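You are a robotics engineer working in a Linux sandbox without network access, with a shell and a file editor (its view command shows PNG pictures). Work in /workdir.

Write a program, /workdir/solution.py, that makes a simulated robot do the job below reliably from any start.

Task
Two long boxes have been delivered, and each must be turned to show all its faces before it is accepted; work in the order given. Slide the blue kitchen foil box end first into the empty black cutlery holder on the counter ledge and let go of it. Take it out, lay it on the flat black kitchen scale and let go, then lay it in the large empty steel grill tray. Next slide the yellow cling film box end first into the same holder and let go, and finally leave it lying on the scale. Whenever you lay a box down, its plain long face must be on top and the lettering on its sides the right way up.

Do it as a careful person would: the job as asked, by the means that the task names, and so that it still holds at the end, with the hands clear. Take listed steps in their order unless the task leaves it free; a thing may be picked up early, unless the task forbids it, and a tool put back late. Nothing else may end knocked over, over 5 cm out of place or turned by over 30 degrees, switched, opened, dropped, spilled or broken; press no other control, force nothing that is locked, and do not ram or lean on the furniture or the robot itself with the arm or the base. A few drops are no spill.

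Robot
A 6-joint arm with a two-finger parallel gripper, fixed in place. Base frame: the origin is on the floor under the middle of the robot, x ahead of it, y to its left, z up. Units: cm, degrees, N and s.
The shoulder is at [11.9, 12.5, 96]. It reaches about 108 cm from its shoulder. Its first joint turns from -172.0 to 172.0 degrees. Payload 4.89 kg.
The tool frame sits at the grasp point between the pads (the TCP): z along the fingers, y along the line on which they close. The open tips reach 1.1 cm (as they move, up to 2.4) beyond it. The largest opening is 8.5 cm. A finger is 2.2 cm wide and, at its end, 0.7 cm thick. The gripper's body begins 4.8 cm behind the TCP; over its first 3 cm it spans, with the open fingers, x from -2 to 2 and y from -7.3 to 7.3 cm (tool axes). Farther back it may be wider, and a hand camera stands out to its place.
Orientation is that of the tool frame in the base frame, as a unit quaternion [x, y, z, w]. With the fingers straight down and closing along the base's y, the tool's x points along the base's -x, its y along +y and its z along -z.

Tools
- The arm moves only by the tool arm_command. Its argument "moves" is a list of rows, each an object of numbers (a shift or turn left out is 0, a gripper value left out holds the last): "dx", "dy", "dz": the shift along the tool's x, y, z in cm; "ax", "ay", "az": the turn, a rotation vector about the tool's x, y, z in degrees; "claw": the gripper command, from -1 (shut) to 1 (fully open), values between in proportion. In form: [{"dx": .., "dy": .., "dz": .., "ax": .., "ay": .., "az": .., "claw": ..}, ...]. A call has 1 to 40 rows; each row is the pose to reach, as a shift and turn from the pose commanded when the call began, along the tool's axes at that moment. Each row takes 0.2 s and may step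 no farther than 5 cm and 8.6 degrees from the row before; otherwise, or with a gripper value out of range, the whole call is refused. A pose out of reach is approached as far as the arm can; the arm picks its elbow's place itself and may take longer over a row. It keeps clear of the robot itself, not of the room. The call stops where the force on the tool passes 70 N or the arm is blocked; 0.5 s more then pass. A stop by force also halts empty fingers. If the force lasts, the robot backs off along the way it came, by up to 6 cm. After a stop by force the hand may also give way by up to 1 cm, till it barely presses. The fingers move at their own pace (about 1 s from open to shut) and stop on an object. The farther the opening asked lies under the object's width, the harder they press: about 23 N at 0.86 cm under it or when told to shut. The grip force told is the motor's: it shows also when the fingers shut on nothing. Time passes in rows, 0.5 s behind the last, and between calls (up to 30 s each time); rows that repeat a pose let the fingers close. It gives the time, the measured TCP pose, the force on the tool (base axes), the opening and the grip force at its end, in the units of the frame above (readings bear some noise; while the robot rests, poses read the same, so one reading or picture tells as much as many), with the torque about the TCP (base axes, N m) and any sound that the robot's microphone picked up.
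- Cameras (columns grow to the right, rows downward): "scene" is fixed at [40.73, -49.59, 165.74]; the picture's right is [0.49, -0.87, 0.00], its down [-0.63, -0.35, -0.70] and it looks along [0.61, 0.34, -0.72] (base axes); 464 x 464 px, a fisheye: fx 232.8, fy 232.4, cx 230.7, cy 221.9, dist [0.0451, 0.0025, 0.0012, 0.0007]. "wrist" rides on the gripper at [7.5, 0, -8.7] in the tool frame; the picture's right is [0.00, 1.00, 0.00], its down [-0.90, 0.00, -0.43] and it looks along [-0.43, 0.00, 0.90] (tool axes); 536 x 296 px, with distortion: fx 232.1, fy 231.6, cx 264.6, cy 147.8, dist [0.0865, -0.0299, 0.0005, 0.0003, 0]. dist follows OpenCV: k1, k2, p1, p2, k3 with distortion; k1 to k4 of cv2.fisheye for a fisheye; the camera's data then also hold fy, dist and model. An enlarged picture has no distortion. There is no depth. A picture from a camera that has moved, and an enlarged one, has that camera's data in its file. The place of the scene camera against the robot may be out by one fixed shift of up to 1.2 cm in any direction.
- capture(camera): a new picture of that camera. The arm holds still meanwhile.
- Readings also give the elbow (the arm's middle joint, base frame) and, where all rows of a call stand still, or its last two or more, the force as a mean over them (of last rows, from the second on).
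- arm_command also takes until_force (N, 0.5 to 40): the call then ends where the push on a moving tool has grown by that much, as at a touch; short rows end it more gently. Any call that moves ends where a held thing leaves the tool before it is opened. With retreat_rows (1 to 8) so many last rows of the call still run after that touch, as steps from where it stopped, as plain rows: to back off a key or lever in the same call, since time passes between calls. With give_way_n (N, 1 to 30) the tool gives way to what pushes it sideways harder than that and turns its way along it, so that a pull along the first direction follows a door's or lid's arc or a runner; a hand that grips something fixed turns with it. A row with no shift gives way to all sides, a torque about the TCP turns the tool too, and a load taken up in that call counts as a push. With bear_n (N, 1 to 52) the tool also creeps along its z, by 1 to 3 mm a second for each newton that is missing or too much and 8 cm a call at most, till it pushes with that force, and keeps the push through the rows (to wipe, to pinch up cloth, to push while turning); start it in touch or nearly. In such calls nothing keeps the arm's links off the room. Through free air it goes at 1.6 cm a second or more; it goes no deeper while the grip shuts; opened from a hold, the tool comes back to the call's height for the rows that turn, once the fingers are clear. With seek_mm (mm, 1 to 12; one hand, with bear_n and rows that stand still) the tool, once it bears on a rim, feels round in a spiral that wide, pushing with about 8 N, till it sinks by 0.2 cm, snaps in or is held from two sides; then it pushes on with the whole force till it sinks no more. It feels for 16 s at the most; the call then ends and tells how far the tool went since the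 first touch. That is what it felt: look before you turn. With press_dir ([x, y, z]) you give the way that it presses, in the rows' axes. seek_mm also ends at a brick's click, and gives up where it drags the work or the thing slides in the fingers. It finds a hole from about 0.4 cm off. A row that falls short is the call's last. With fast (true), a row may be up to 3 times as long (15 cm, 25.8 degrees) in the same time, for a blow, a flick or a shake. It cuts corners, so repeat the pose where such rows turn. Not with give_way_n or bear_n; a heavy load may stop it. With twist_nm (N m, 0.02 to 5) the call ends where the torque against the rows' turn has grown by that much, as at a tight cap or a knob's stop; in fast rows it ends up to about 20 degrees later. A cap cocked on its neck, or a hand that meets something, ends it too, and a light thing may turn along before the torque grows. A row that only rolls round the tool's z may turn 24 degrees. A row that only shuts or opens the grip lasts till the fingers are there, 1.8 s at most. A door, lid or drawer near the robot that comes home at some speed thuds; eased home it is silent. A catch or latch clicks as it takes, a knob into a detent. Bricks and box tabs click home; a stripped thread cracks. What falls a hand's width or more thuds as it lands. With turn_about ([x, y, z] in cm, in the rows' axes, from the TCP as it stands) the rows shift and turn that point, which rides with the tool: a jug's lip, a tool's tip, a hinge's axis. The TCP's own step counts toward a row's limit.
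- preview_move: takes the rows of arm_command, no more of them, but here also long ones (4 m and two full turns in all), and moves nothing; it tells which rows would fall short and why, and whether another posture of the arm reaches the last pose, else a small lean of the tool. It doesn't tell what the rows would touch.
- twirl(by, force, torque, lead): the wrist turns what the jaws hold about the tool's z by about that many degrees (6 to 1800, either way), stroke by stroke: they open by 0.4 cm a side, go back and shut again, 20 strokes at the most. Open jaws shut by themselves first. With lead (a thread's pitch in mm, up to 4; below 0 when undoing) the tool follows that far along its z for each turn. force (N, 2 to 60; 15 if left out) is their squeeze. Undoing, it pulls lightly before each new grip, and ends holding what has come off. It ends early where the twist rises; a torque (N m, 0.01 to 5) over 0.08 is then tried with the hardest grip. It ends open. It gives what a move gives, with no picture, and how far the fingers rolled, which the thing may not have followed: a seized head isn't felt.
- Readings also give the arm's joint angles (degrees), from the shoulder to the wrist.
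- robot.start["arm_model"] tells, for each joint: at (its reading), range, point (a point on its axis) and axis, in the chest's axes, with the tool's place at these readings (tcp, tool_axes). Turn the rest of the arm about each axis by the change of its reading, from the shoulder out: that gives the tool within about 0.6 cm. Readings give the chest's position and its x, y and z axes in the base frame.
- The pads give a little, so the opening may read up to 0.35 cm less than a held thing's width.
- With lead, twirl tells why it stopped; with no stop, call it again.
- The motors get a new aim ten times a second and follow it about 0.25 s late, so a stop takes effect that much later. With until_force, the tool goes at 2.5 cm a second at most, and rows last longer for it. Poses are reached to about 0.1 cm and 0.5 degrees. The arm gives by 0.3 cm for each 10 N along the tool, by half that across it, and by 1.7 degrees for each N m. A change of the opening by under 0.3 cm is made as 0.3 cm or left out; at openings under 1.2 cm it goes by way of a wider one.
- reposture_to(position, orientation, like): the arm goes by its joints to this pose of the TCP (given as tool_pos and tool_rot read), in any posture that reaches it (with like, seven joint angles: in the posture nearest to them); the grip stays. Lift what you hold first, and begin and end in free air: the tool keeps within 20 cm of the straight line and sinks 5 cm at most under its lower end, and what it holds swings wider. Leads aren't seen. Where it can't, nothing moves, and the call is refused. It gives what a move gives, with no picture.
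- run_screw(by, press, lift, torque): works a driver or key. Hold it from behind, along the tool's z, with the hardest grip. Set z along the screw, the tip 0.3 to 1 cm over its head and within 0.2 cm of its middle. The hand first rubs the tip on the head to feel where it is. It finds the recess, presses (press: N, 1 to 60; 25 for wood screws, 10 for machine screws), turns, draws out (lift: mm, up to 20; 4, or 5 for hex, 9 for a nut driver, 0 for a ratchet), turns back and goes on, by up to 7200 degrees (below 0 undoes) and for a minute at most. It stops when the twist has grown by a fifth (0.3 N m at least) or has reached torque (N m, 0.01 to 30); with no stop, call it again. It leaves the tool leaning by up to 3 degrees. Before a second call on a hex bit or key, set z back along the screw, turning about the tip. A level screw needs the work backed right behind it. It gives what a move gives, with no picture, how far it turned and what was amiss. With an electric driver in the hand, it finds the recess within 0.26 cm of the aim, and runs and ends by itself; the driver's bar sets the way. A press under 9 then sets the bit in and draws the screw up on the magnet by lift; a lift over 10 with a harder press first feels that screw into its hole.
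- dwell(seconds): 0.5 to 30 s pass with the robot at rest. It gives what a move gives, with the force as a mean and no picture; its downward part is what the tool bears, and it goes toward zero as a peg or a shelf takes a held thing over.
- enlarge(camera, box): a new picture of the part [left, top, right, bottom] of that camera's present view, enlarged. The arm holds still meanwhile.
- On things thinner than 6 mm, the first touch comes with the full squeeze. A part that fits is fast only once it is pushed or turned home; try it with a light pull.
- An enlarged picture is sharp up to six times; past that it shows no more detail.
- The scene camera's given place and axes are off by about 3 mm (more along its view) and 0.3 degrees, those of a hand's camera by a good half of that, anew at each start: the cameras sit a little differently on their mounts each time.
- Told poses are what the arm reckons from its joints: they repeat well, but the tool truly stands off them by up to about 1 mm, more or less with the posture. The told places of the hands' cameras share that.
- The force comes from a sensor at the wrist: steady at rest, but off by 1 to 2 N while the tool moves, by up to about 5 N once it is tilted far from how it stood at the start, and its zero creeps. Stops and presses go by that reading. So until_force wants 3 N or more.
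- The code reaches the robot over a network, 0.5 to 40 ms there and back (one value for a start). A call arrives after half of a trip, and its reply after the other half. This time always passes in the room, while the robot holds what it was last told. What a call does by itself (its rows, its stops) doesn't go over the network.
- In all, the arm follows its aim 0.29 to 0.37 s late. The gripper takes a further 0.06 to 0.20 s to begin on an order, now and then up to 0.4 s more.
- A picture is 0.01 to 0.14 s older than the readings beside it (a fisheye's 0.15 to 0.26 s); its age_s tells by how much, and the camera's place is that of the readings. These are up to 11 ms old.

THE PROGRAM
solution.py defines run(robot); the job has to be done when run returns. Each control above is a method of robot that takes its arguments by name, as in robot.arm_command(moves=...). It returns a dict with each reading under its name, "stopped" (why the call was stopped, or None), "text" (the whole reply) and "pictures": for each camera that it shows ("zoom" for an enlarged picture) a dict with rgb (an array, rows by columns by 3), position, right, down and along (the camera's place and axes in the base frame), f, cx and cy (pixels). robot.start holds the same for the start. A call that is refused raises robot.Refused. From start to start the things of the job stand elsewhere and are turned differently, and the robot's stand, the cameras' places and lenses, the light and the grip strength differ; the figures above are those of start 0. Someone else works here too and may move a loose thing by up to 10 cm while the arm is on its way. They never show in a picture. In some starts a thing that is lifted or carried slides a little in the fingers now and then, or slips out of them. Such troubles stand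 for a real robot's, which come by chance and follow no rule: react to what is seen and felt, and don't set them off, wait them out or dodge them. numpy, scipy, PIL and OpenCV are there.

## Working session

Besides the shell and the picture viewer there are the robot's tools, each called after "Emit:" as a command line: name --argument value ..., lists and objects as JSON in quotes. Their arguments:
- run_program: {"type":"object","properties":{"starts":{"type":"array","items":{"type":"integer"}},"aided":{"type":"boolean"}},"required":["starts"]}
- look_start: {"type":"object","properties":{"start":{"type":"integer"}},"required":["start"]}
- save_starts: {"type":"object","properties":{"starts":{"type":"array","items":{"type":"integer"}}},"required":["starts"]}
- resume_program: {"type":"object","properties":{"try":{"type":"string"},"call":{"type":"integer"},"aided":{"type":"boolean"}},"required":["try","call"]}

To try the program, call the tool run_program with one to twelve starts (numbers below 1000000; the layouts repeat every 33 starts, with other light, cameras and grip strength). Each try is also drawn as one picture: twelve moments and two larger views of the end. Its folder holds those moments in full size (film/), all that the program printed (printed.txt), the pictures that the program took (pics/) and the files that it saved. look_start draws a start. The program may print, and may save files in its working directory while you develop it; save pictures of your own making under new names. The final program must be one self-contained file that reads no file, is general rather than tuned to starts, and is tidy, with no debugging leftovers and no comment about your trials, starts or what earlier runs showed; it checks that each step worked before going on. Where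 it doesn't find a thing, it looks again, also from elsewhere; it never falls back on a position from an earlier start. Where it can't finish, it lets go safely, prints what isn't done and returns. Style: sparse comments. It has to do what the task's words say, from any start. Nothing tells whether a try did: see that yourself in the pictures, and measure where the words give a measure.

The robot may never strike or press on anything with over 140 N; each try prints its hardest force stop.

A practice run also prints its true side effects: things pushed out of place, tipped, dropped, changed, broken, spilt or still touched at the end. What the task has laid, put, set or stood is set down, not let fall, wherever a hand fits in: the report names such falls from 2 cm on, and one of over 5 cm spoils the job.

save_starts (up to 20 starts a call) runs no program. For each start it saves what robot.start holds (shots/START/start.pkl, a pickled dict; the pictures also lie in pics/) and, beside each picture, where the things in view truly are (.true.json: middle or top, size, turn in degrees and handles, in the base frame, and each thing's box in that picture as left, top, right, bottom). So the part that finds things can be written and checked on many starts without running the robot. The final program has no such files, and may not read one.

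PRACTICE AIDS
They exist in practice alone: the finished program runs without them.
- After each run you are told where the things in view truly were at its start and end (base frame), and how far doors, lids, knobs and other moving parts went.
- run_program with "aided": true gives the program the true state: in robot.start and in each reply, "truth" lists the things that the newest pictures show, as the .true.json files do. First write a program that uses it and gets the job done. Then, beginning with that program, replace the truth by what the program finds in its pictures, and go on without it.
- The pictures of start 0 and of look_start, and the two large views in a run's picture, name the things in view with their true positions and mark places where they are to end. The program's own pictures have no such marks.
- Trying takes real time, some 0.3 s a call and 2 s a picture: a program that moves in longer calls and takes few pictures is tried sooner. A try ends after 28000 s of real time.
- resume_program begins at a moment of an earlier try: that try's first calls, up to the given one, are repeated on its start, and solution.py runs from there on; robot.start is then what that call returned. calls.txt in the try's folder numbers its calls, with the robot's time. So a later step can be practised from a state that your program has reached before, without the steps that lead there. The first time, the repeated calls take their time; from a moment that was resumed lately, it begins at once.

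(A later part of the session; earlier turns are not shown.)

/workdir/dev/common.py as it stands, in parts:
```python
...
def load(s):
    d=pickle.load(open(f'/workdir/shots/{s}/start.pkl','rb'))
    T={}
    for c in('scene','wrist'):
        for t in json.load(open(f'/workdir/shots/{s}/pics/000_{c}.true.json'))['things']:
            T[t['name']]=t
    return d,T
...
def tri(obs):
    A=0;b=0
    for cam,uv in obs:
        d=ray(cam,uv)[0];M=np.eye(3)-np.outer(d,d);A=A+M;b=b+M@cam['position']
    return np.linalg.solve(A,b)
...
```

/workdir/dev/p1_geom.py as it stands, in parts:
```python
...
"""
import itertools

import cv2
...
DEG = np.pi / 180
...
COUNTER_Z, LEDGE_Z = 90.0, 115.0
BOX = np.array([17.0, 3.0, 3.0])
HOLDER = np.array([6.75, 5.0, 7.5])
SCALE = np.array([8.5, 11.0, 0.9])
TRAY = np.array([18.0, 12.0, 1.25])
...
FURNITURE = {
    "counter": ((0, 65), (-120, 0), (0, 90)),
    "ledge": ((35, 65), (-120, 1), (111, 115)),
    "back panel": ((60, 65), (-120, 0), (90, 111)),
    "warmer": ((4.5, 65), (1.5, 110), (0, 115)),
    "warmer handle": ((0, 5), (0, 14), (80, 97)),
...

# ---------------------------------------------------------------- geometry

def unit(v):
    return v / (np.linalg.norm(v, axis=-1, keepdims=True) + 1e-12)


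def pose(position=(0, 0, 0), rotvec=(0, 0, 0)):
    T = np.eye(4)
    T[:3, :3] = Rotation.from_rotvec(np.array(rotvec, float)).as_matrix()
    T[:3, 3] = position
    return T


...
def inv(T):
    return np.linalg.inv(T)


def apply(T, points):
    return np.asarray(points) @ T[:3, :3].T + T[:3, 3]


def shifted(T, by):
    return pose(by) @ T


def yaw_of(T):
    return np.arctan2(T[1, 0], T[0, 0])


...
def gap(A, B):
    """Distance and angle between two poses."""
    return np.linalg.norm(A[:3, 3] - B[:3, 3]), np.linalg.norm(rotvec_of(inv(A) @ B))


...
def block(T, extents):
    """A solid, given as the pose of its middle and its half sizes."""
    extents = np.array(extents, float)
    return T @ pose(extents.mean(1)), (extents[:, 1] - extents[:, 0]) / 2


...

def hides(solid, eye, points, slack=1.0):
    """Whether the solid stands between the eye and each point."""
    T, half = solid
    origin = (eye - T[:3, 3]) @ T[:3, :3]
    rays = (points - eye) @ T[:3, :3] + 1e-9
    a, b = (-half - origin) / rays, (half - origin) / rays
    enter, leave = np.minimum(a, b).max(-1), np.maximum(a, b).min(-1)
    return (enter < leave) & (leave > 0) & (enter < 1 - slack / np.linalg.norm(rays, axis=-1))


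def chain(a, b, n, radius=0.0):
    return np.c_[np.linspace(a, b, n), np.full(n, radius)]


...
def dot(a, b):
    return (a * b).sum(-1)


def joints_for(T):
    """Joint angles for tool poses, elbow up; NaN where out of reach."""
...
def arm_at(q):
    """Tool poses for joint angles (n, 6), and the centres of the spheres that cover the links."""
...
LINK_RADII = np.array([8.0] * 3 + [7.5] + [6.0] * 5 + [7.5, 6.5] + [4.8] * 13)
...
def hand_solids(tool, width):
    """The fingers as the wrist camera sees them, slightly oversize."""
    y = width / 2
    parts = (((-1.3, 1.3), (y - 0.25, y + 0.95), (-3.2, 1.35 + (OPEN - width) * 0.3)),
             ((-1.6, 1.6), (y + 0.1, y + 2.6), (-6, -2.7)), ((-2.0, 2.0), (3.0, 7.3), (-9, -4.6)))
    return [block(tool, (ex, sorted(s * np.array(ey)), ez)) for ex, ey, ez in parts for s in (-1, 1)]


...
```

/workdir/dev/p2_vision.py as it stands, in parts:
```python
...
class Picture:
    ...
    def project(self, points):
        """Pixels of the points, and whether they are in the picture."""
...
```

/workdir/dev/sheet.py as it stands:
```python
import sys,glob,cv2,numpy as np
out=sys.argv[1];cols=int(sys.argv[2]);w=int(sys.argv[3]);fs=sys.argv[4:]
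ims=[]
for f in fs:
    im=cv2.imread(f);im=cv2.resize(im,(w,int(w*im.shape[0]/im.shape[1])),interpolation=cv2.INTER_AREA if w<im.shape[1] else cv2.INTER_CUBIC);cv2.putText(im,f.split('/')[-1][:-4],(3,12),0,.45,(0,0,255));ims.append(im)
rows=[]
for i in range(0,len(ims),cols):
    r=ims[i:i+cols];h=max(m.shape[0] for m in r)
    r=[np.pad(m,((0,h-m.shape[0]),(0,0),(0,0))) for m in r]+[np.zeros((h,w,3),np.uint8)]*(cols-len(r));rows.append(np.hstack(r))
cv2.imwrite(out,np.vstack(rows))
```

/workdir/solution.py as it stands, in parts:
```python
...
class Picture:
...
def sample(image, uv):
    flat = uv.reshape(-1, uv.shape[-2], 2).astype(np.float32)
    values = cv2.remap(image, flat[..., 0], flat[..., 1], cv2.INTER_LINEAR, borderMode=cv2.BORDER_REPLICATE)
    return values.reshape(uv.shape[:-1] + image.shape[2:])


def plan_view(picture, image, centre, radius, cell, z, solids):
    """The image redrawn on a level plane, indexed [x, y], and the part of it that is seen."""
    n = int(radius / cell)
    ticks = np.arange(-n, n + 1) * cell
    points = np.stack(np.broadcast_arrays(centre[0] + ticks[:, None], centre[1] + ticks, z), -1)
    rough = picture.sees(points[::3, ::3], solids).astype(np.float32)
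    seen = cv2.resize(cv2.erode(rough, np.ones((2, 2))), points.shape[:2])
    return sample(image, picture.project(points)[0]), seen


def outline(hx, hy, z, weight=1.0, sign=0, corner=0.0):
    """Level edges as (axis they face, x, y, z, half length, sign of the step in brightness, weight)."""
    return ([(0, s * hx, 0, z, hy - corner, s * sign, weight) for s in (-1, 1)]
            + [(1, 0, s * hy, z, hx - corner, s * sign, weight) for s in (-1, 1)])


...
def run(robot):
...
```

View /workdir/dev/a.png

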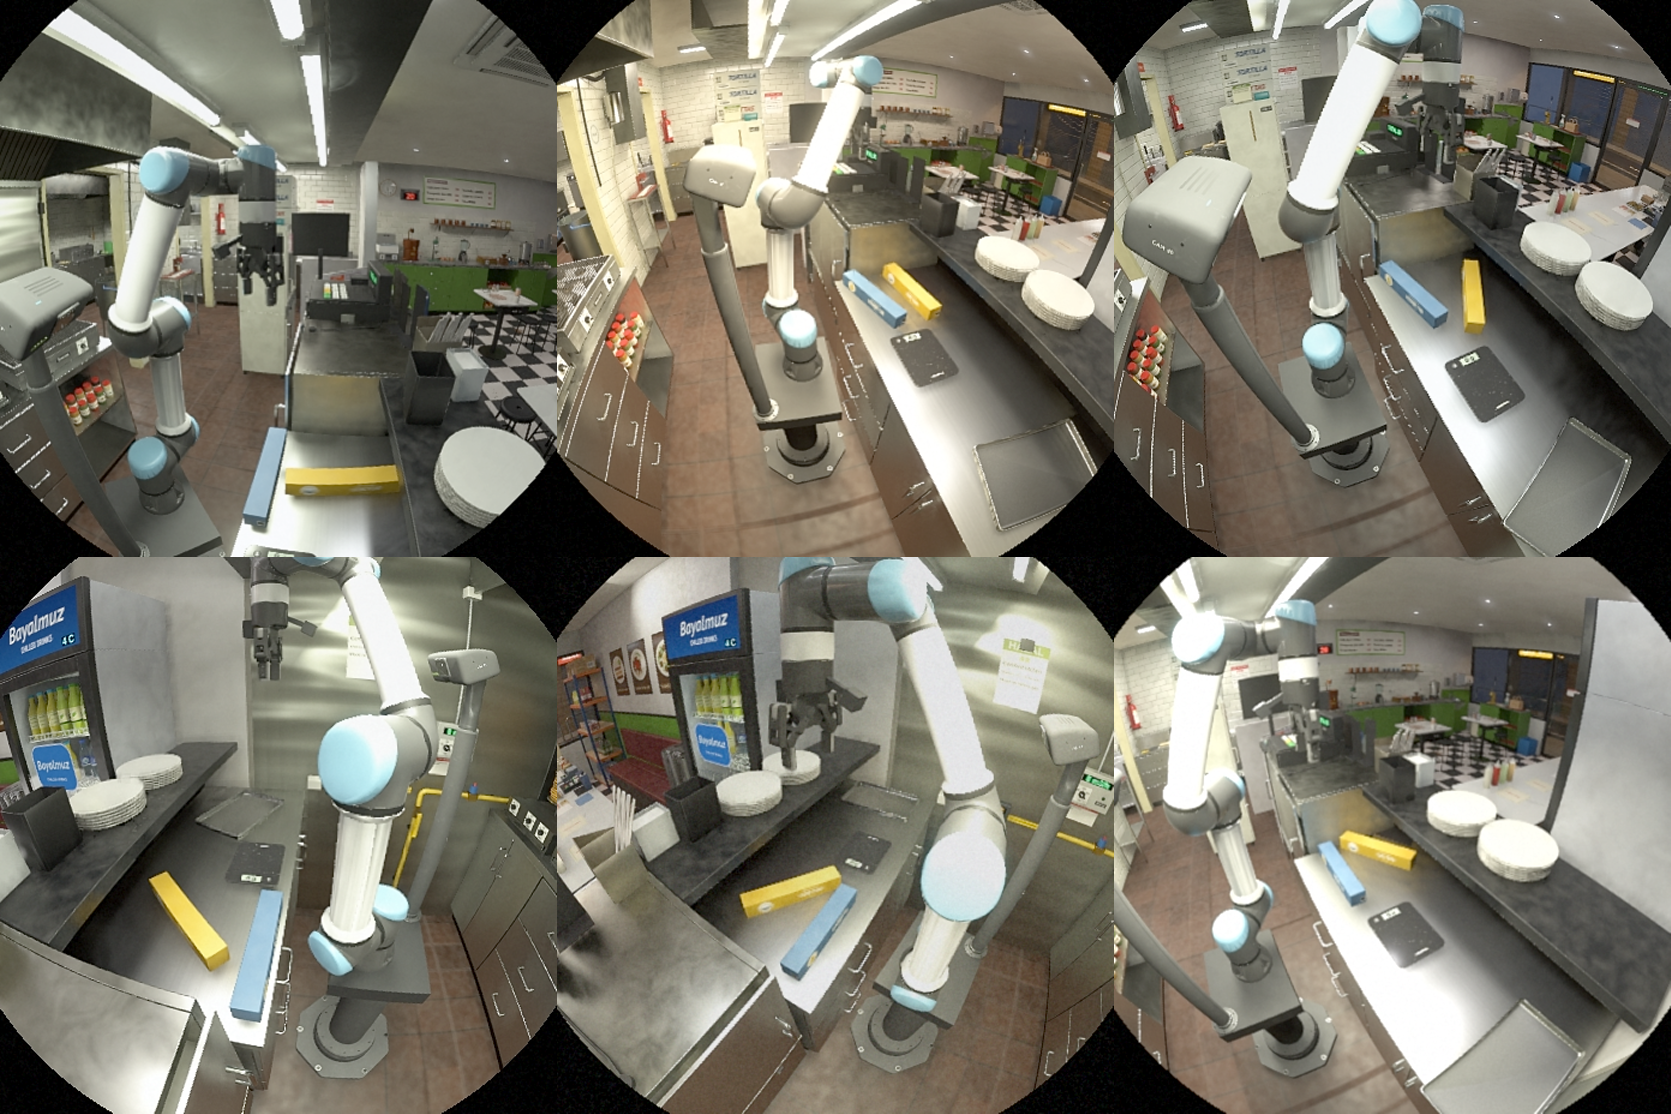

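```bash
cd /workdir/dev; cat > t4.py <<'E'
from common import *
def T3(o):
    obs=[(load(s)[0]['pictures']['scene'],(x%557/1.2,y%557/1.2)) for s,x,y in o];p=tri(obs);print(p.round(1),[np.round(project(c,p)-uv).tolist() for c,uv in obs])
T3([(2,42,305),(11,720,175),(22,1188,215),(7,463,665),(15,1070,738)])
T3([(11,765,413),(22,1308,437),(15,975,950),(9,1230,1028),(2,137,552)])
T3([(11,713,255),(22,1205,295),(7,467,730),(15,1062,797),(2,40,385)])
E
python3 t4.py; cat > t5.py <<'E'
import time,pickle
exec(open('p1_geom.py').read()+open('p2_vision.py').read()+open('p4_motion.py').read())
q=np.array([[-110.4,26.3,60.8,99.4,78.1,-32.8]])*DEG
T,L=arm_at(q);print(T[0,:3,3],L[0,[3,9,10,17]].round(1))
F=pickle.load(open('../runs/010_start27/log.pkl','rb'))['F'];print(apply(inv(F),[[22.7,-86.8,93.8],[12.3,-86.5,93.8]]))
E
python3 t5.py; cd ..;  python3 dev/sheet.py dev/a.png 3 536 $(ls runs/010_start10/pics/*wrist.png | tail -n +2 | sed -n '1,10p') $(ls runs/010_start27/pics/*wrist.png | tail -n +5 | sed -n '1,3p;6,7p')
```

```text
[ -5.  -18.5 154.8] [[-2.0, -2.0], [-1.0, 5.0], [0.0, -6.0], [1.0, 4.0], [-2.0, -4.0]]
[ -8.6 -16.8  77.2] [[2.0, 2.0], [-1.0, 2.0], [-0.0, -0.0], [-2.0, -7.0], [-0.0, 4.0]]
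[ -8.5 -17.8 141. ] [[2.0, -1.0], [0.0, 5.0], [2.0, 0.0], [-0.0, -1.0], [1.0, -1.0]]
[ -2.13766625 -74.64003354 115.07786187] [[ 18.9  -4.8  96. ]
 [ 12.4 -22.5 134.1]
 [ -0.6 -17.6 134.1]
 [-14.2 -54.3 136.1]]
[[ -14.00750131 -115.79478866   93.8       ]
 [ -24.41157086 -115.72173485   93.8       ]]
```

View /workdir/dev/a.png

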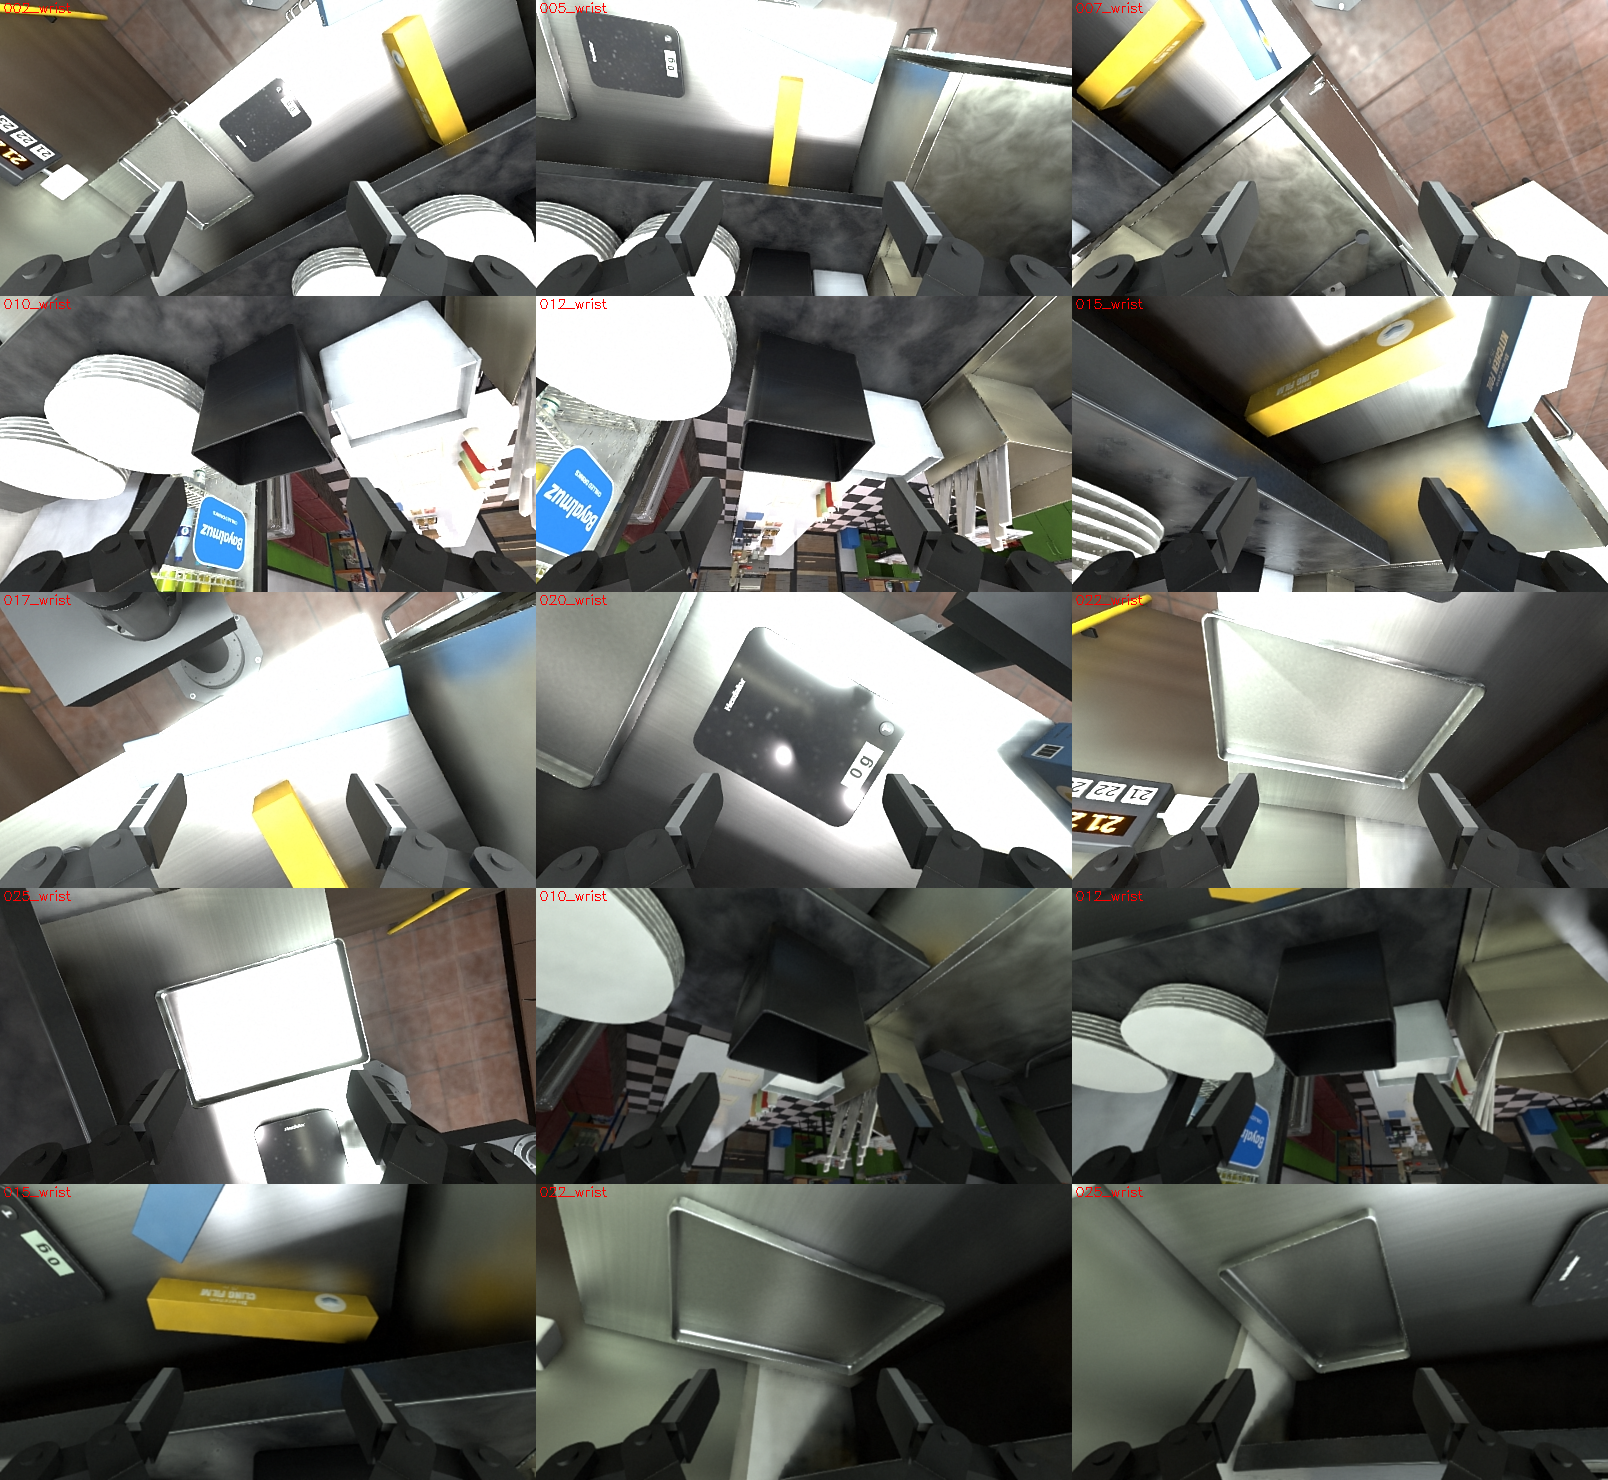

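```bash
cd /workdir/dev
python3 - <<'E'
s=open('p1_geom.py').read()
s=s.replace('''

# ---------------------------------------------------------------- geometry''','''MAST = (((-11, -6), (-20, -15), (75, 148)), ((-14, 4), (-27, -10), (147, 161)))


# ---------------------------------------------------------------- geometry''')
open('p1_geom.py','w').write(s)
E
cat > lib.py <<'E'
import time,pickle,sys,glob,os
for _f in ('p1_geom','p2_vision','p3_finders','p4_motion'):
    if os.path.exists(f'/workdir/dev/{_f}.py'): exec(compile(open(f'/workdir/dev/{_f}.py').read(),_f,'exec'))
from common import load,S,Image
def TP(t): return pose(t.get('centre',t.get('top')),t['yaw']*DEG*Z)
def mkpic(e): return Picture(e['pic'],hand_solids(e['tool'],e['width']),arm_at(joints_for([e['tool']]))[1][0])
def rect(p,T,hx,hy,z,cell=.06):
    g=np.stack(np.broadcast_arrays(np.arange(-hx,hx,cell)[None,:],np.arange(hy,-hy,-cell)[:,None],0),-1);g=apply(T,g);g[...,2]=z
    return np.clip((sample(p.rgb,p.project(g)[0])/255)**.7*255,0,255).astype(np.uint8)
E
cat > t6.py <<'E'
from lib import *
rows=[]
for s in (0,10,27):
    L=pickle.load(open(f'../runs/010_start{s}/log.pkl','rb'))['log'];T=load(s)[1];r=[]
    for e in L:
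        if e['tag']=='tray':
            im=rect(mkpic(e),TP(T['grill tray']),21,15,92.5,.075)
            for x in(-18,18):
                for y in(-12,12): cv2.drawMarker(im,(int((x+21)/.075),int((15-y)/.075)),(255,0,0),0,14)
            print(s,apply(inv(TP(T['grill tray'])),e['pic']['position']).round());r.append(im)
    e=[e for e in L if e['tag']=='holder'][1];im=rect(mkpic(e),TP(T['cutlery holder']),10,10,130,.05)
    for x in(-6.75,6.75):
        for y in(-5,5): cv2.drawMarker(im,(int((x+10)/.05),int((10-y)/.05)),(255,0,0),0,10)
    rows.append(np.hstack(r+[im]))
Image.fromarray(np.vstack(rows)).save('a.png')
E
python3 t6.py
```

```text
0 [-1.  3. 37.]
0 [21.  1. 40.]
10 [  6. -22.  29.]
10 [ 1.  4. 45.]
27 [-11.  26.  23.]
27 [-32.  13.  28.]
```

View /workdir/dev/a.png

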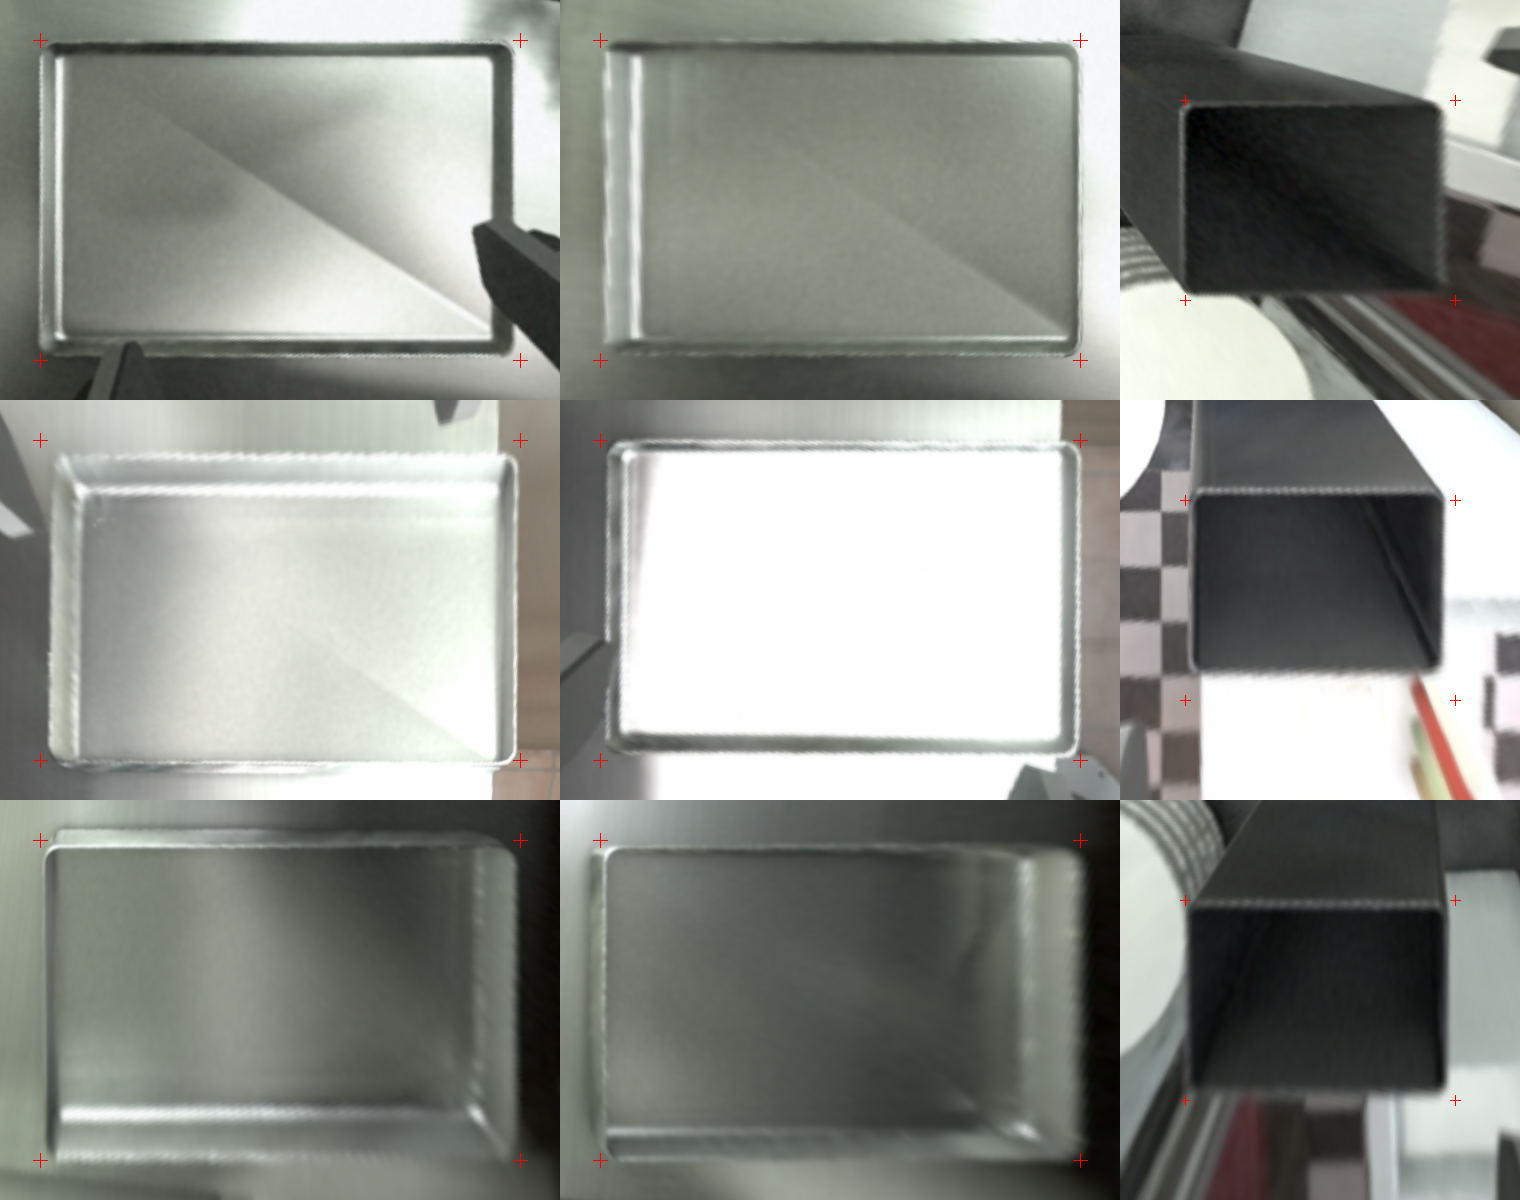

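```bash
cd /workdir/dev; python3 - <<'E'
s=open('p1_geom.py').read()
s=s.replace("import itertools\n","import copy\nimport itertools\n")
old=s[s.index("def hides"):s.index("def chain")]
new='''def distance_along(solid, eye, rays):
    """How far each ray from the eye runs before it meets the solid; inf if it misses."""
    T, half = solid
    origin = (eye - T[:3, 3]) @ T[:3, :3]
    rays = rays @ T[:3, :3] + 1e-9
    a, b = (-half - origin) / rays, (half - origin) / rays
    enter, leave = np.minimum(a, b).max(-1), np.maximum(a, b).min(-1)
    return np.where((enter < leave) & (enter > 0), enter, np.inf)


def hides(solid, eye, points):
    return distance_along(solid, eye, unit(points - eye)) < np.linalg.norm(points - eye, axis=-1) - 1


'''
s=s.replace(old,new)
open('p1_geom.py','w').write(s)
E
cat > p2_vision.py <<'E'


# ---------------------------------------------------------------- pictures

class Picture:
    """A wrist camera picture, with a coarse depth map of what is known to block the view."""

    CELL = 4

    def __init__(self, data, in_front, links):
        self.eye = np.array(data["position"], float)
        self.axes = np.array([data["right"], data["down"], data["along"]], float)
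        self.focal = np.array([data["f"], data.get("fy", data["f"])])
        self.centre = np.array([data["cx"], data["cy"]])
        self.dist = np.array(data.get("dist", np.zeros(5)), float)
        rgb = cv2.GaussianBlur(np.asarray(data["rgb"], np.float32), (0, 0), 0.6)
        self.grey = np.log(rgb.mean(2) + 12)
        self.warmth = np.log(rgb[..., 0] + 12) - np.log(rgb[..., 2] + 12)
        self.glare = np.clip((rgb[..., 1] - max(0.9 * rgb[..., 1].max(), 195)) / 10, 0, 1)
        self.rgb = rgb
        rows, columns = np.array(self.grey.shape) // self.CELL
        pixels = (np.mgrid[:rows, :columns][::-1].transpose(1, 2, 0) + 0.5) * self.CELL - 0.5
        xy = cv2.undistortPoints(((pixels - self.centre) / self.focal).reshape(-1, 1, 2), np.eye(3), self.dist)
        self.rays = unit(np.c_[xy[:, 0], np.ones(len(xy))] @ self.axes).reshape(rows, columns, 3)
        self.depth = np.full((rows, columns), 1e3, np.float32)
        for centre, radius in zip(links - self.eye, LINK_RADII + 0.5):
            along = self.rays @ centre
            covered = (along > 0) & (centre @ centre - along ** 2 < radius ** 2)
            self.depth[covered] = np.minimum(self.depth, along)[covered]
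        self.depth = self.behind(in_front).depth

    def behind(self, solids):
        """The same picture with these solids blocking the view as well."""
        other = copy.copy(self)
        depth = np.min([self.depth + 1e3] + [distance_along(s, self.eye, self.rays) for s in solids], 0)
        other.depth = np.minimum(self.depth, cv2.erode(depth.astype(np.float32), np.ones((3, 3))))
        return other

    def project(self, points):
        """Pixels of the points, and whether each is in view."""
        p = ((points - self.eye) @ self.axes.T).astype(np.float32)
        x, y, z = p[..., 0], p[..., 1], np.maximum(p[..., 2], 1e-3)
        reach = np.sqrt(x * x + y * y + z * z)
        x, y = np.clip(x / z, -1.3, 1.3), np.clip(y / z, -0.8, 0.8)
        k1, k2, p1, p2, k3 = map(float, self.dist)
        r2 = x * x + y * y
        gain = 1 + r2 * (k1 + r2 * (k2 + r2 * k3)) + 2 * (p2 * x + p1 * y)
        u = (x * gain + p2 * r2) * float(self.focal[0]) + float(self.centre[0])
        v = (y * gain + p1 * r2) * float(self.focal[1]) + float(self.centre[1])
        rows, columns = self.depth.shape
        i, j = np.clip(v / self.CELL, 0, rows - 1).astype(int), np.clip(u / self.CELL, 0, columns - 1).astype(int)
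        inside = (u > 1) & (v > 1) & (u < self.grey.shape[1] - 2) & (v < self.grey.shape[0] - 2)
        return np.stack([u, v], -1), inside & (reach < self.depth[i, j] + 2.5)


def sample(image, uv):
    flat = uv.reshape(-1, uv.shape[-2], 2)
    values = cv2.remap(image, flat, None, cv2.INTER_LINEAR, borderMode=cv2.BORDER_REPLICATE)
    return values.reshape(uv.shape[:-1] + image.shape[2:])


def plan_view(picture, image, centre, radius, cell, z):
    """The image redrawn on a level plane, indexed [x, y], and the part of it that is seen."""
    n = int(radius / cell)
    ticks = np.arange(-n, n + 1) * cell
    uv, seen = picture.project(np.stack(np.broadcast_arrays(centre[0] + ticks[:, None], centre[1] + ticks, z), -1))
    return sample(image, uv), seen.astype(np.float32)


def soft(strength, half_way):
    strength = np.maximum(strength, 0)
    return strength / (strength + half_way)


# ---------------------------------------------------------------- level edges: the room, scale, tray and holder

Fit = collections.namedtuple("Fit", "pose score seen")


def outline(hx, hy, z, sign=0, corner=1.0, weight=1.0):
    """Level edges as (axis they face, x, y, z, half length, sign of the step in brightness, weight)."""
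    return ([(0, s * hx, 0, z, hy - corner, s * sign, weight) for s in (-1, 1)]
            + [(1, 0, s * hy, z, hx - corner, s * sign, weight) for s in (-1, 1)])


def edge_search(pictures, edges, centre, reach, yaws, cell, contrast, bonus=None):
    """The place within reach of centre, and the yaw, at which the edges fit the pictures best."""
    extent = max(np.hypot(abs(x) + half * axis, abs(y) + half * (1 - axis)) for axis, x, y, _, half, _, _ in edges)
    radius = extent + reach * 1.42 + 4 * cell
    n, m = int(radius / cell), int(reach / cell)
    planes = {z: [plan_view(p, cv2.GaussianBlur(p.grey, (0, 0), 0.1 + 1.2 * cell), centre, radius, cell, z)
                  for p in pictures] for z in {edge[3] for edge in edges}}
    ticks = np.arange(-m, m + 1) * cell
    grid = np.stack(np.broadcast_arrays(ticks[:, None], ticks, 0), -1)
    piece, k = 2 * int(1.5 / cell + 1) + 1, max(1, round(0.2 / cell))
    best = Fit(None, -np.inf, 0)
    for yaw in yaws:
        turn = cv2.getRotationMatrix2D((n, n), -yaw / DEG, 1)
        turned = {z: [[cv2.warpAffine(a, turn, a.shape, borderMode=cv2.BORDER_REPLICATE) for a in view]
                      for view in views] for z, views in planes.items()}
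        responses, total, in_view = {}, 0, 0
        for axis, x, y, z, half, sign, weight in edges:
            if (axis, z, sign) not in responses:
                summed = count = 0
                for grey, seen in turned[z]:
                    smooth = cv2.blur(grey, (piece, 1) if axis == 0 else (1, piece))
                    before, after = np.roll(smooth, k, axis), np.roll(smooth, -k, axis)
                    step = sign * (after - before) if sign else cv2.magnitude(after - before, 2 * smooth - before - after)
                    summed, count = summed + seen * soft(step, contrast), count + seen
                responses[axis, z, sign] = summed, count
            length = 2 * int(half / cell) + 1
            i, j = n + round(x / cell), n + round(y / cell)
            summed, count = (cv2.blur(a, (length, 1) if axis == 0 else (1, length))[i - m:i + m + 1, j - m:j + m + 1]
                             for a in responses[axis, z, sign])
            total, in_view = total + weight * (summed + 0.04) / (count + 0.2), in_view + weight * np.minimum(count, 1)
        weights = sum(edge[6] for edge in edges)
        places = apply(pose((*centre[:2], 0), yaw * Z), grid)
        score = total / weights + (bonus(places, yaw) if bonus else 0)
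        at = np.unravel_index(np.argmax(score), score.shape)
        if score[at] > best.score:
            best = Fit(pose(places[at], yaw * Z), score[at], in_view[at] / weights)
    return best
E
sed -i 's/^import copy/import collections\nimport copy/' p1_geom.py
cat > p3_finders.py <<'E'


ROOM_EDGES = [(0, 0, -30, 90, 30, 1, 2.0), (0, 0, -90, 90, 30, 1, 1.0), (1, 15, 0, 90, 15, -1, 1.5),
              (0, 35, -30, 115, 30, 0, 1.0), (0, 35, -90, 115, 30, 0, 0.5), (0, 35, -30, 111, 30, 0, 0.5),
              (1, 50, 1, 115, 15, 0, 0.5), (1, 30, 1.8, 115, 22, 0, 0.5), (1, 30, 4.2, 115, 22, 0, 0.5),
              (0, 7.5, 25, 115, 20, 0, 0.5), (1, 15, -120, 90, 15, 0, 0.5)]


def find_room(pictures):
    rough = edge_search(pictures, ROOM_EDGES, (25, 15), 50, np.arange(-70, 71, 2) * DEG, 1.25, 0.15)
    return edge_search(pictures, ROOM_EDGES, rough.pose[:2, 3], 3,
                       yaw_of(rough.pose) + np.arange(-1.5, 1.6, 0.25) * DEG, 0.4, 0.08)


def furniture(room):
    return [block(room, extents) for extents in FURNITURE.values()]


Kind = collections.namedtuple("Kind", "half base edges contrast cell area")
KINDS = {
    "holder": Kind(HOLDER, LEDGE_Z, outline(6.3, 4.6, 129.9, corner=0.6), 0.08, 0.4, ((37, 62), (-34, 0))),
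    "scale": Kind(SCALE, COUNTER_Z, outline(8.5, 11, 91.8, sign=1, corner=1.5), 0.2, 0.75, ((5, 45), (-85, -30))),
    "tray": Kind(TRAY, COUNTER_Z, outline(17.6, 11.6, 92.4), 0.08, 0.6, ((5, 48), (-112, -65))),
}


def find_thing(name, pictures, room, near=None, reach=13.0):
    """The holder, scale or tray, anywhere in its area or within reach of where it last was."""
    kind = KINDS[name]
    area = np.array(kind.area, float)
    yaws = np.arange(0, 180, 4) * DEG
    if near is None:
        centre, reach = apply(room, (*area.mean(1), 0)), np.hypot(*np.ptp(area, axis=1)) / 2
    else:
        centre, yaws = near[:3, 3], yaw_of(near) + np.arange(-1, 1.01, 1 / np.ceil(reach * 0.9)) * min(reach * 3.5, 60) * DEG

    def bonus(places, yaw):
        if near is None:
            local = apply(inv(room), places)[..., :2]
            score = -1.0 * ((local < area[:, 0]) | (local > area[:, 1])).any(-1)
        else:
            score = -1.0 * (np.linalg.norm((places - centre)[..., :2], axis=-1) > reach)
        return score + (black_sides(pictures, places, yaw) if name == "holder" else 0)

    fit = edge_search(pictures, kind.edges, centre, reach, yaws, kind.cell, kind.contrast, bonus)
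    fine = edge_search(pictures, kind.edges, fit.pose[:2, 3], 2 * kind.cell,
                       yaw_of(fit.pose) + np.arange(-3, 3.1, 0.5) * DEG, 0.1, kind.contrast)
    T = shifted(fine.pose, (kind.base + kind.half[2]) * Z)
    if name == "scale":
        ends = apply(T, [[(x, s * y, 0.9) for x in (-2.5, -1, 1, 2.5) for y in (7.3, 8.3, 9.3)] for s in (1, -1)])
        lit = np.zeros(2)
        for picture in pictures:
            uv, seen = picture.project(ends)
            lit += np.median(sample(picture.grey, uv), 1) * seen.all()
        flip = lit[1] > lit[0] if near is None else T[:3, 1] @ near[:3, 1] < 0
        T = T @ pose(rotvec=np.pi * flip * Z)
    return Fit(T, fine.score, fine.seen)


def black_sides(pictures, places, yaw):
    """Rewards holder places whose body looks dark and whose foot meets the ledge in an edge."""
    turn = pose(rotvec=yaw * Z)
    body = apply(turn, [(x, y, z) for x in (-4.5, 4.5) for y in (-3, 3) for z in (117, 123, 129)])
    total = count = 0
    for picture in pictures:
        uv, seen = picture.project(places[..., None, :] + body)
        dark = np.clip((np.percentile(picture.grey, 60) - sample(picture.grey, uv)) / 0.6, -1, 1)
        total, count = total + (dark * seen).sum(-1), count + seen.sum(-1)
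    return 0.2 * total / (count + 3)


# ---------------------------------------------------------------- the boxes

def box_edge_samples():
    points, along, faces = [], [], []
    for axis, count in enumerate((14, 4, 4)):
        a, b = np.eye(3)[[(axis + 1) % 3, (axis + 2) % 3]]
        for s, t, f in itertools.product((-1, 1), (-1, 1), (np.arange(count) + 0.5) / count * 2 - 1):
            points.append((s * a + t * b + f * np.eye(3)[axis]) * BOX)
            along.append(np.eye(3)[axis])
            faces.append((s * a, t * b))
    return np.array(points), np.array(along), np.array(faces)


EDGE_POINTS, EDGE_ALONG, EDGE_FACES = box_edge_samples()
HUES = {"blue": (-1, 0.08, 0.3), "yellow": (1, 0.45, 0.9)}


def neutral_warmth(pictures, room):
    """The camera's colour cast, read off the steel counter."""
    points = apply(room, [(x, y, COUNTER_Z) for x in range(3, 33, 2) for y in range(-115, -40, 2)])
    values = []
    for picture in pictures:
        uv, seen = picture.project(points)
        values.append(sample(picture.warmth, uv)[seen])
    return float(np.median(np.concatenate(values)))


def colour_planes(picture, colour, cast):
    """Per pixel: the strength of the box's hue, how like the box it is, brightness and glare."""
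    sign, low, high = HUES[colour]
    hue = sign * (picture.warmth - cast)
    return np.dstack([hue, np.clip((hue - low) / (high - low), 0, 1), picture.grey, picture.glare])


def box_scores(views, poses, band):
    """How well the outline of a box at each pose matches, comparing both sides of its edges band cm out."""
    R, at = poses[:, :3, :3], poses[:, None, :3, 3]
    total = count = possible = 0
    for picture, planes in views:
        sight = (picture.eye - at) @ R - EDGE_POINTS
        facing = dot(sight[:, :, None], EDGE_FACES) > 0
        contour, crease = facing[..., 0] != facing[..., 1], facing.all(-1)
        out = unit(np.cross(EDGE_ALONG, sight))
        out *= band * np.sign(dot(out, EDGE_FACES.sum(1)))[..., None]
        uv_in, seen_in = picture.project((EDGE_POINTS - out) @ R.transpose(0, 2, 1) + at)
        uv_out, seen_out = picture.project((EDGE_POINTS + out) @ R.transpose(0, 2, 1) + at)
        hue, like, grey, glare = np.moveaxis(sample(planes, uv_in), -1, 0)
        hue_out, like_out, grey_out, glare_out = np.moveaxis(sample(planes, uv_out), -1, 0)
        step = soft(abs(grey - grey_out), 0.1)
        rim = np.maximum(np.maximum(like, 0.7 * glare) * soft(hue - hue_out, 0.1), 0.45 * glare * step * (1 - like_out))
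        fold = np.minimum(np.maximum(like, glare), np.maximum(like_out, glare_out)) * np.maximum(like, like_out)
        value = np.where(contour, rim + 0.15 * like, fold * (0.6 + 0.5 * step))
        weight = contour + 0.5 * crease
        seen = weight * (seen_in & seen_out) * (1 - 0.7 * glare * glare_out * (1 - like))
        total, count, possible = total + (value * seen).sum(1), count + seen.sum(1), possible + weight.sum(1)
    return (total + 0.3 * 0.15 * possible) / (count + 0.15 * possible), count / possible * len(views)


def fit_box(views, start, spread, rounds=9, tries=300):
    """Refines a box pose; spread gives the doubt along and about the box's own axes."""
    rng = np.random.default_rng(1)
    spread = np.array(spread, float)
    mean, sigma = np.zeros(6), spread
    nearest = min(np.linalg.norm(p.eye - start[:3, 3]) for p, _ in views)
    for band in np.geomspace(np.clip(spread[:3].max(), 0.6, 2.0), nearest / 170, rounds):
        moves = mean + sigma * rng.normal(size=(tries, 6))
        moves[0] = mean
        poses = np.tile(np.eye(4), (tries, 1, 1))
        poses[:, :3, :3], poses[:, :3, 3] = Rotation.from_rotvec(moves[:, 3:]).as_matrix(), moves[:, :3]
        scores, seen = box_scores(views, start @ poses, band)
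        scores = scores - 0.002 * ((moves / (spread + 1e-9)) ** 2).sum(1)
        best = np.argsort(-scores)[:tries // 12]
        mean, sigma = moves[best].mean(0), 0.9 * moves[best].std(0) + 0.3 * sigma
    T = start @ pose(mean[:3], mean[3:])
    scores, seen = box_scores(views, T[None], max(0.25, band))
    return Fit(T, scores[0], seen[0])


def lying_candidates(views, centre, reach, z, count=3):
    """Poses of a box lying at height z that cover the most of its colour."""
    radius = reach + 22
    maps = [plan_view(picture, np.ascontiguousarray(planes[..., 1]), centre, radius, 1.0, z) for picture, planes in views]
    colour = sum(like * seen for like, seen in maps) / (sum(seen for _, seen in maps) + 0.2)
    n, found = int(radius), []
    for yaw in np.arange(0, 180, 5):
        turned = cv2.warpAffine(colour, cv2.getRotationMatrix2D((n, n), -float(yaw), 1), colour.shape)
        score = cv2.blur(turned, (7, 35)) - 0.9 * cv2.blur(turned, (19, 43))
        i, j = np.unravel_index(np.argmax(score), score.shape)
        found.append((score[i, j], pose((*centre[:2], z), yaw * DEG * Z) @ pose((i - n, j - n, 0))))
    picked = []
    for score, T in sorted(found, key=lambda f: -f[0]):
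        if score > 0.03 and all(abs(T[:3, 0] @ P[:3, 0]) < 0.97 or gap(T, P)[0] > 6 for P in picked):
            picked.append(T)
    return picked[:count]


LYING = (2.5, 2.5, 0, 0, 0, 5 * DEG)
E
cat > t7.py <<'E'
from lib import *
def err(T,t,off=(0,0,0)):
    G=TP(t)@pose(off);d=apply(inv(G),T[:3,3]);return f"{d[0]:5.2f} {d[1]:5.2f} {(yaw_of(T)/DEG-t['yaw']+90)%180-90:5.1f}"
for s in (0,10,19,27):
    L=pickle.load(open(f'../runs/010_start{s}/log.pkl','rb'))['log'];T=load(s)[1];pics=[mkpic(e) for e in L]
    t=time.time();f=find_room(pics[:3]);F=f.pose;cast=neutral_warmth(pics[:3],F);print(s,'room',round(f.score,2),round(f.seen,2),inv(F)[:2,3].round(1),round(cast,2),round(time.time()-t,1))
    fur=furniture(F);pics=[p.behind(fur[1:]) for p in pics]
    for n,tn in(('holder','cutlery holder'),('scale','kitchen scale pan'),('tray','grill tray')):
        own=[p for p,e in zip(pics,L) if e['tag']==n];out=[]
        for ps in [pics[:3],own]+([[o] for o in own] if len(own)>1 else []):
            t=time.time();f=find_thing(n,ps,F);out.append(f"{err(f.pose,T[tn],(0,-1.8*(n=='scale'),0))} s{f.score:.2f} v{f.seen:.2f}")
        print('  ',n,' | '.join(out),round(time.time()-t,1), round((yaw_of(f.pose)/DEG-T[tn]['yaw'])%360) if n=='scale' else '')
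    for n,tn in(('blue','kitchen foil box'),('yellow','cling film box')):
        own=[p for p,e in zip(pics,L) if e['tag']==n];out=[]
        for ps in [pics[:3],own,pics[5:7]]:
            t=time.time();V=[(p,colour_planes(p,n,cast)) for p in ps]
            fs=[fit_box(V,c,LYING) for c in lying_candidates(V,apply(F,(25,-50,0)),60,93)]
            if not fs: out.append('none');continue
            f=max(fs,key=lambda f:f.score);out.append(f"{err(f.pose,T[tn])} s{f.score:.2f} v{f.seen:.2f}")
        print('  ',n,' | '.join(out),round(time.time()-t,1))
E
python3 t7.py
```

```text
0 room 0.71 0.87 [-34.5 -32.3] 0.03 4.6
   holder -10.15 -1.75 -89.0 s0.38 v0.45 | -0.23 -0.08   0.0 s0.84 v1.00 | -0.13 -0.18  -0.5 s0.80 v1.00 | -0.33 -0.08   0.5 s0.78 v1.00 0.8 
   scale  0.16  0.14   0.0 s0.48 v1.00 |  0.01  0.24  -0.5 s0.62 v0.93 0.2 180
   tray  0.50  0.02   1.0 s0.58 v0.85 |  0.02  0.05  -0.0 s0.78 v1.00 | -0.32  0.01   0.0 s0.75 v0.81 |  0.02  0.05  -0.0 s0.73 v1.00 0.3 
   blue -0.14  0.09  -0.6 s0.72 v1.69 | -0.27  0.10  -0.2 s0.84 v0.92 | -0.28  0.11  -0.0 s0.83 v1.65 0.6
   yellow  0.33 -0.32  -0.1 s0.76 v1.58 |  0.93 -0.21  -0.9 s0.73 v0.98 |  1.37 -0.19  -1.0 s0.70 v1.15 0.7
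10 room 0.68 0.96 [-28.4 -27. ] 0.0 4.5
   holder -0.77 18.99 -13.0 s0.51 v0.93 |  0.06  0.58   0.0 s0.85 v1.00 |  0.16  0.58   0.0 s0.79 v1.00 | -0.14  0.68  -0.5 s0.81 v1.00 0.9 
   scale  0.63 -0.47   0.0 s0.52 v1.00 |  0.57 -0.39   0.0 s0.37 v0.89 0.2 180
   tray  0.71 -0.92  -0.5 s0.62 v0.85 |  0.06 -0.29   0.0 s0.71 v1.00 |  0.29 -0.56   0.0 s0.70 v0.91 | -0.03  0.26  -0.5 s0.73 v0.85 0.4 
   blue  0.20  0.39   0.1 s0.41 v0.84 |  0.24 -3.16  13.4 s0.28 v0.33 | -0.17 -0.27   2.9 s0.32 v0.88 0.7
   yellow  0.19  0.09   0.6 s0.64 v2.07 |  1.11  0.08   0.2 s0.66 v0.80 |  0.43  0.09   0.0 s0.57 v1.22 0.7
19 room 0.65 0.78 [-33.2 -32.1] 0.1 3.8
   holder 12.39 -7.29 -65.0 s0.44 v0.47 |  0.03 -0.09   0.0 s0.84 v1.00 |  0.03 -0.07   0.0 s0.79 v1.00 | -0.07 -0.19   0.5 s0.78 v1.00 0.5 
   scale  0.40 -0.30  -0.5 s0.49 v1.00 |  0.26 -0.01  -0.5 s0.64 v0.91 0.1 180
   tray  0.95  0.37   0.0 s0.54 v0.44 |  0.33  0.11   0.5 s0.73 v1.00 |  0.38  0.41   0.5 s0.65 v1.00 |  0.33  0.11   0.5 s0.69 v0.88 0.2 
   blue  0.05 -0.26   0.4 s0.65 v1.35 | -0.10 -0.11   0.5 s0.78 v0.94 | -0.39 -0.11   0.5 s0.61 v1.54 0.4
   yellow  0.02  0.18   1.5 s0.62 v1.74 | 10.64  0.13  -0.2 s0.61 v0.70 |  9.79  0.16  -0.3 s0.58 v0.93 0.4
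27 room 0.73 0.94 [-38.5 -29.5] 0.0 3.0
   holder -15.76  8.85 -79.0 s0.37 v0.31 | -0.20 -0.19  -0.5 s0.85 v1.00 | -0.11 -0.29  -0.5 s0.80 v1.00 | -0.26 -0.08  -0.5 s0.79 v1.00 0.5 
   scale  0.01  0.27  -1.0 s0.31 v1.00 | -0.24  0.54   0.0 s0.39 v0.94 0.1 180
   tray  0.20  1.75  -0.5 s0.49 v0.63 |  0.16 -0.24   0.5 s0.72 v1.00 |  0.10 -0.27   0.5 s0.69 v0.97 |  0.06 -0.34  -1.0 s0.67 v1.00 0.2 
   blue -0.19 -0.06  -0.1 s0.74 v2.72 |  0.10 -0.22   0.1 s0.75 v0.96 |  0.10 -0.21   0.2 s0.73 v1.16 0.4
   yellow  0.02 -0.13   0.4 s0.79 v2.29 | -0.09 -0.28   0.1 s0.85 v1.00 | -0.04 -0.17  -0.3 s0.82 v1.60 0.4
```

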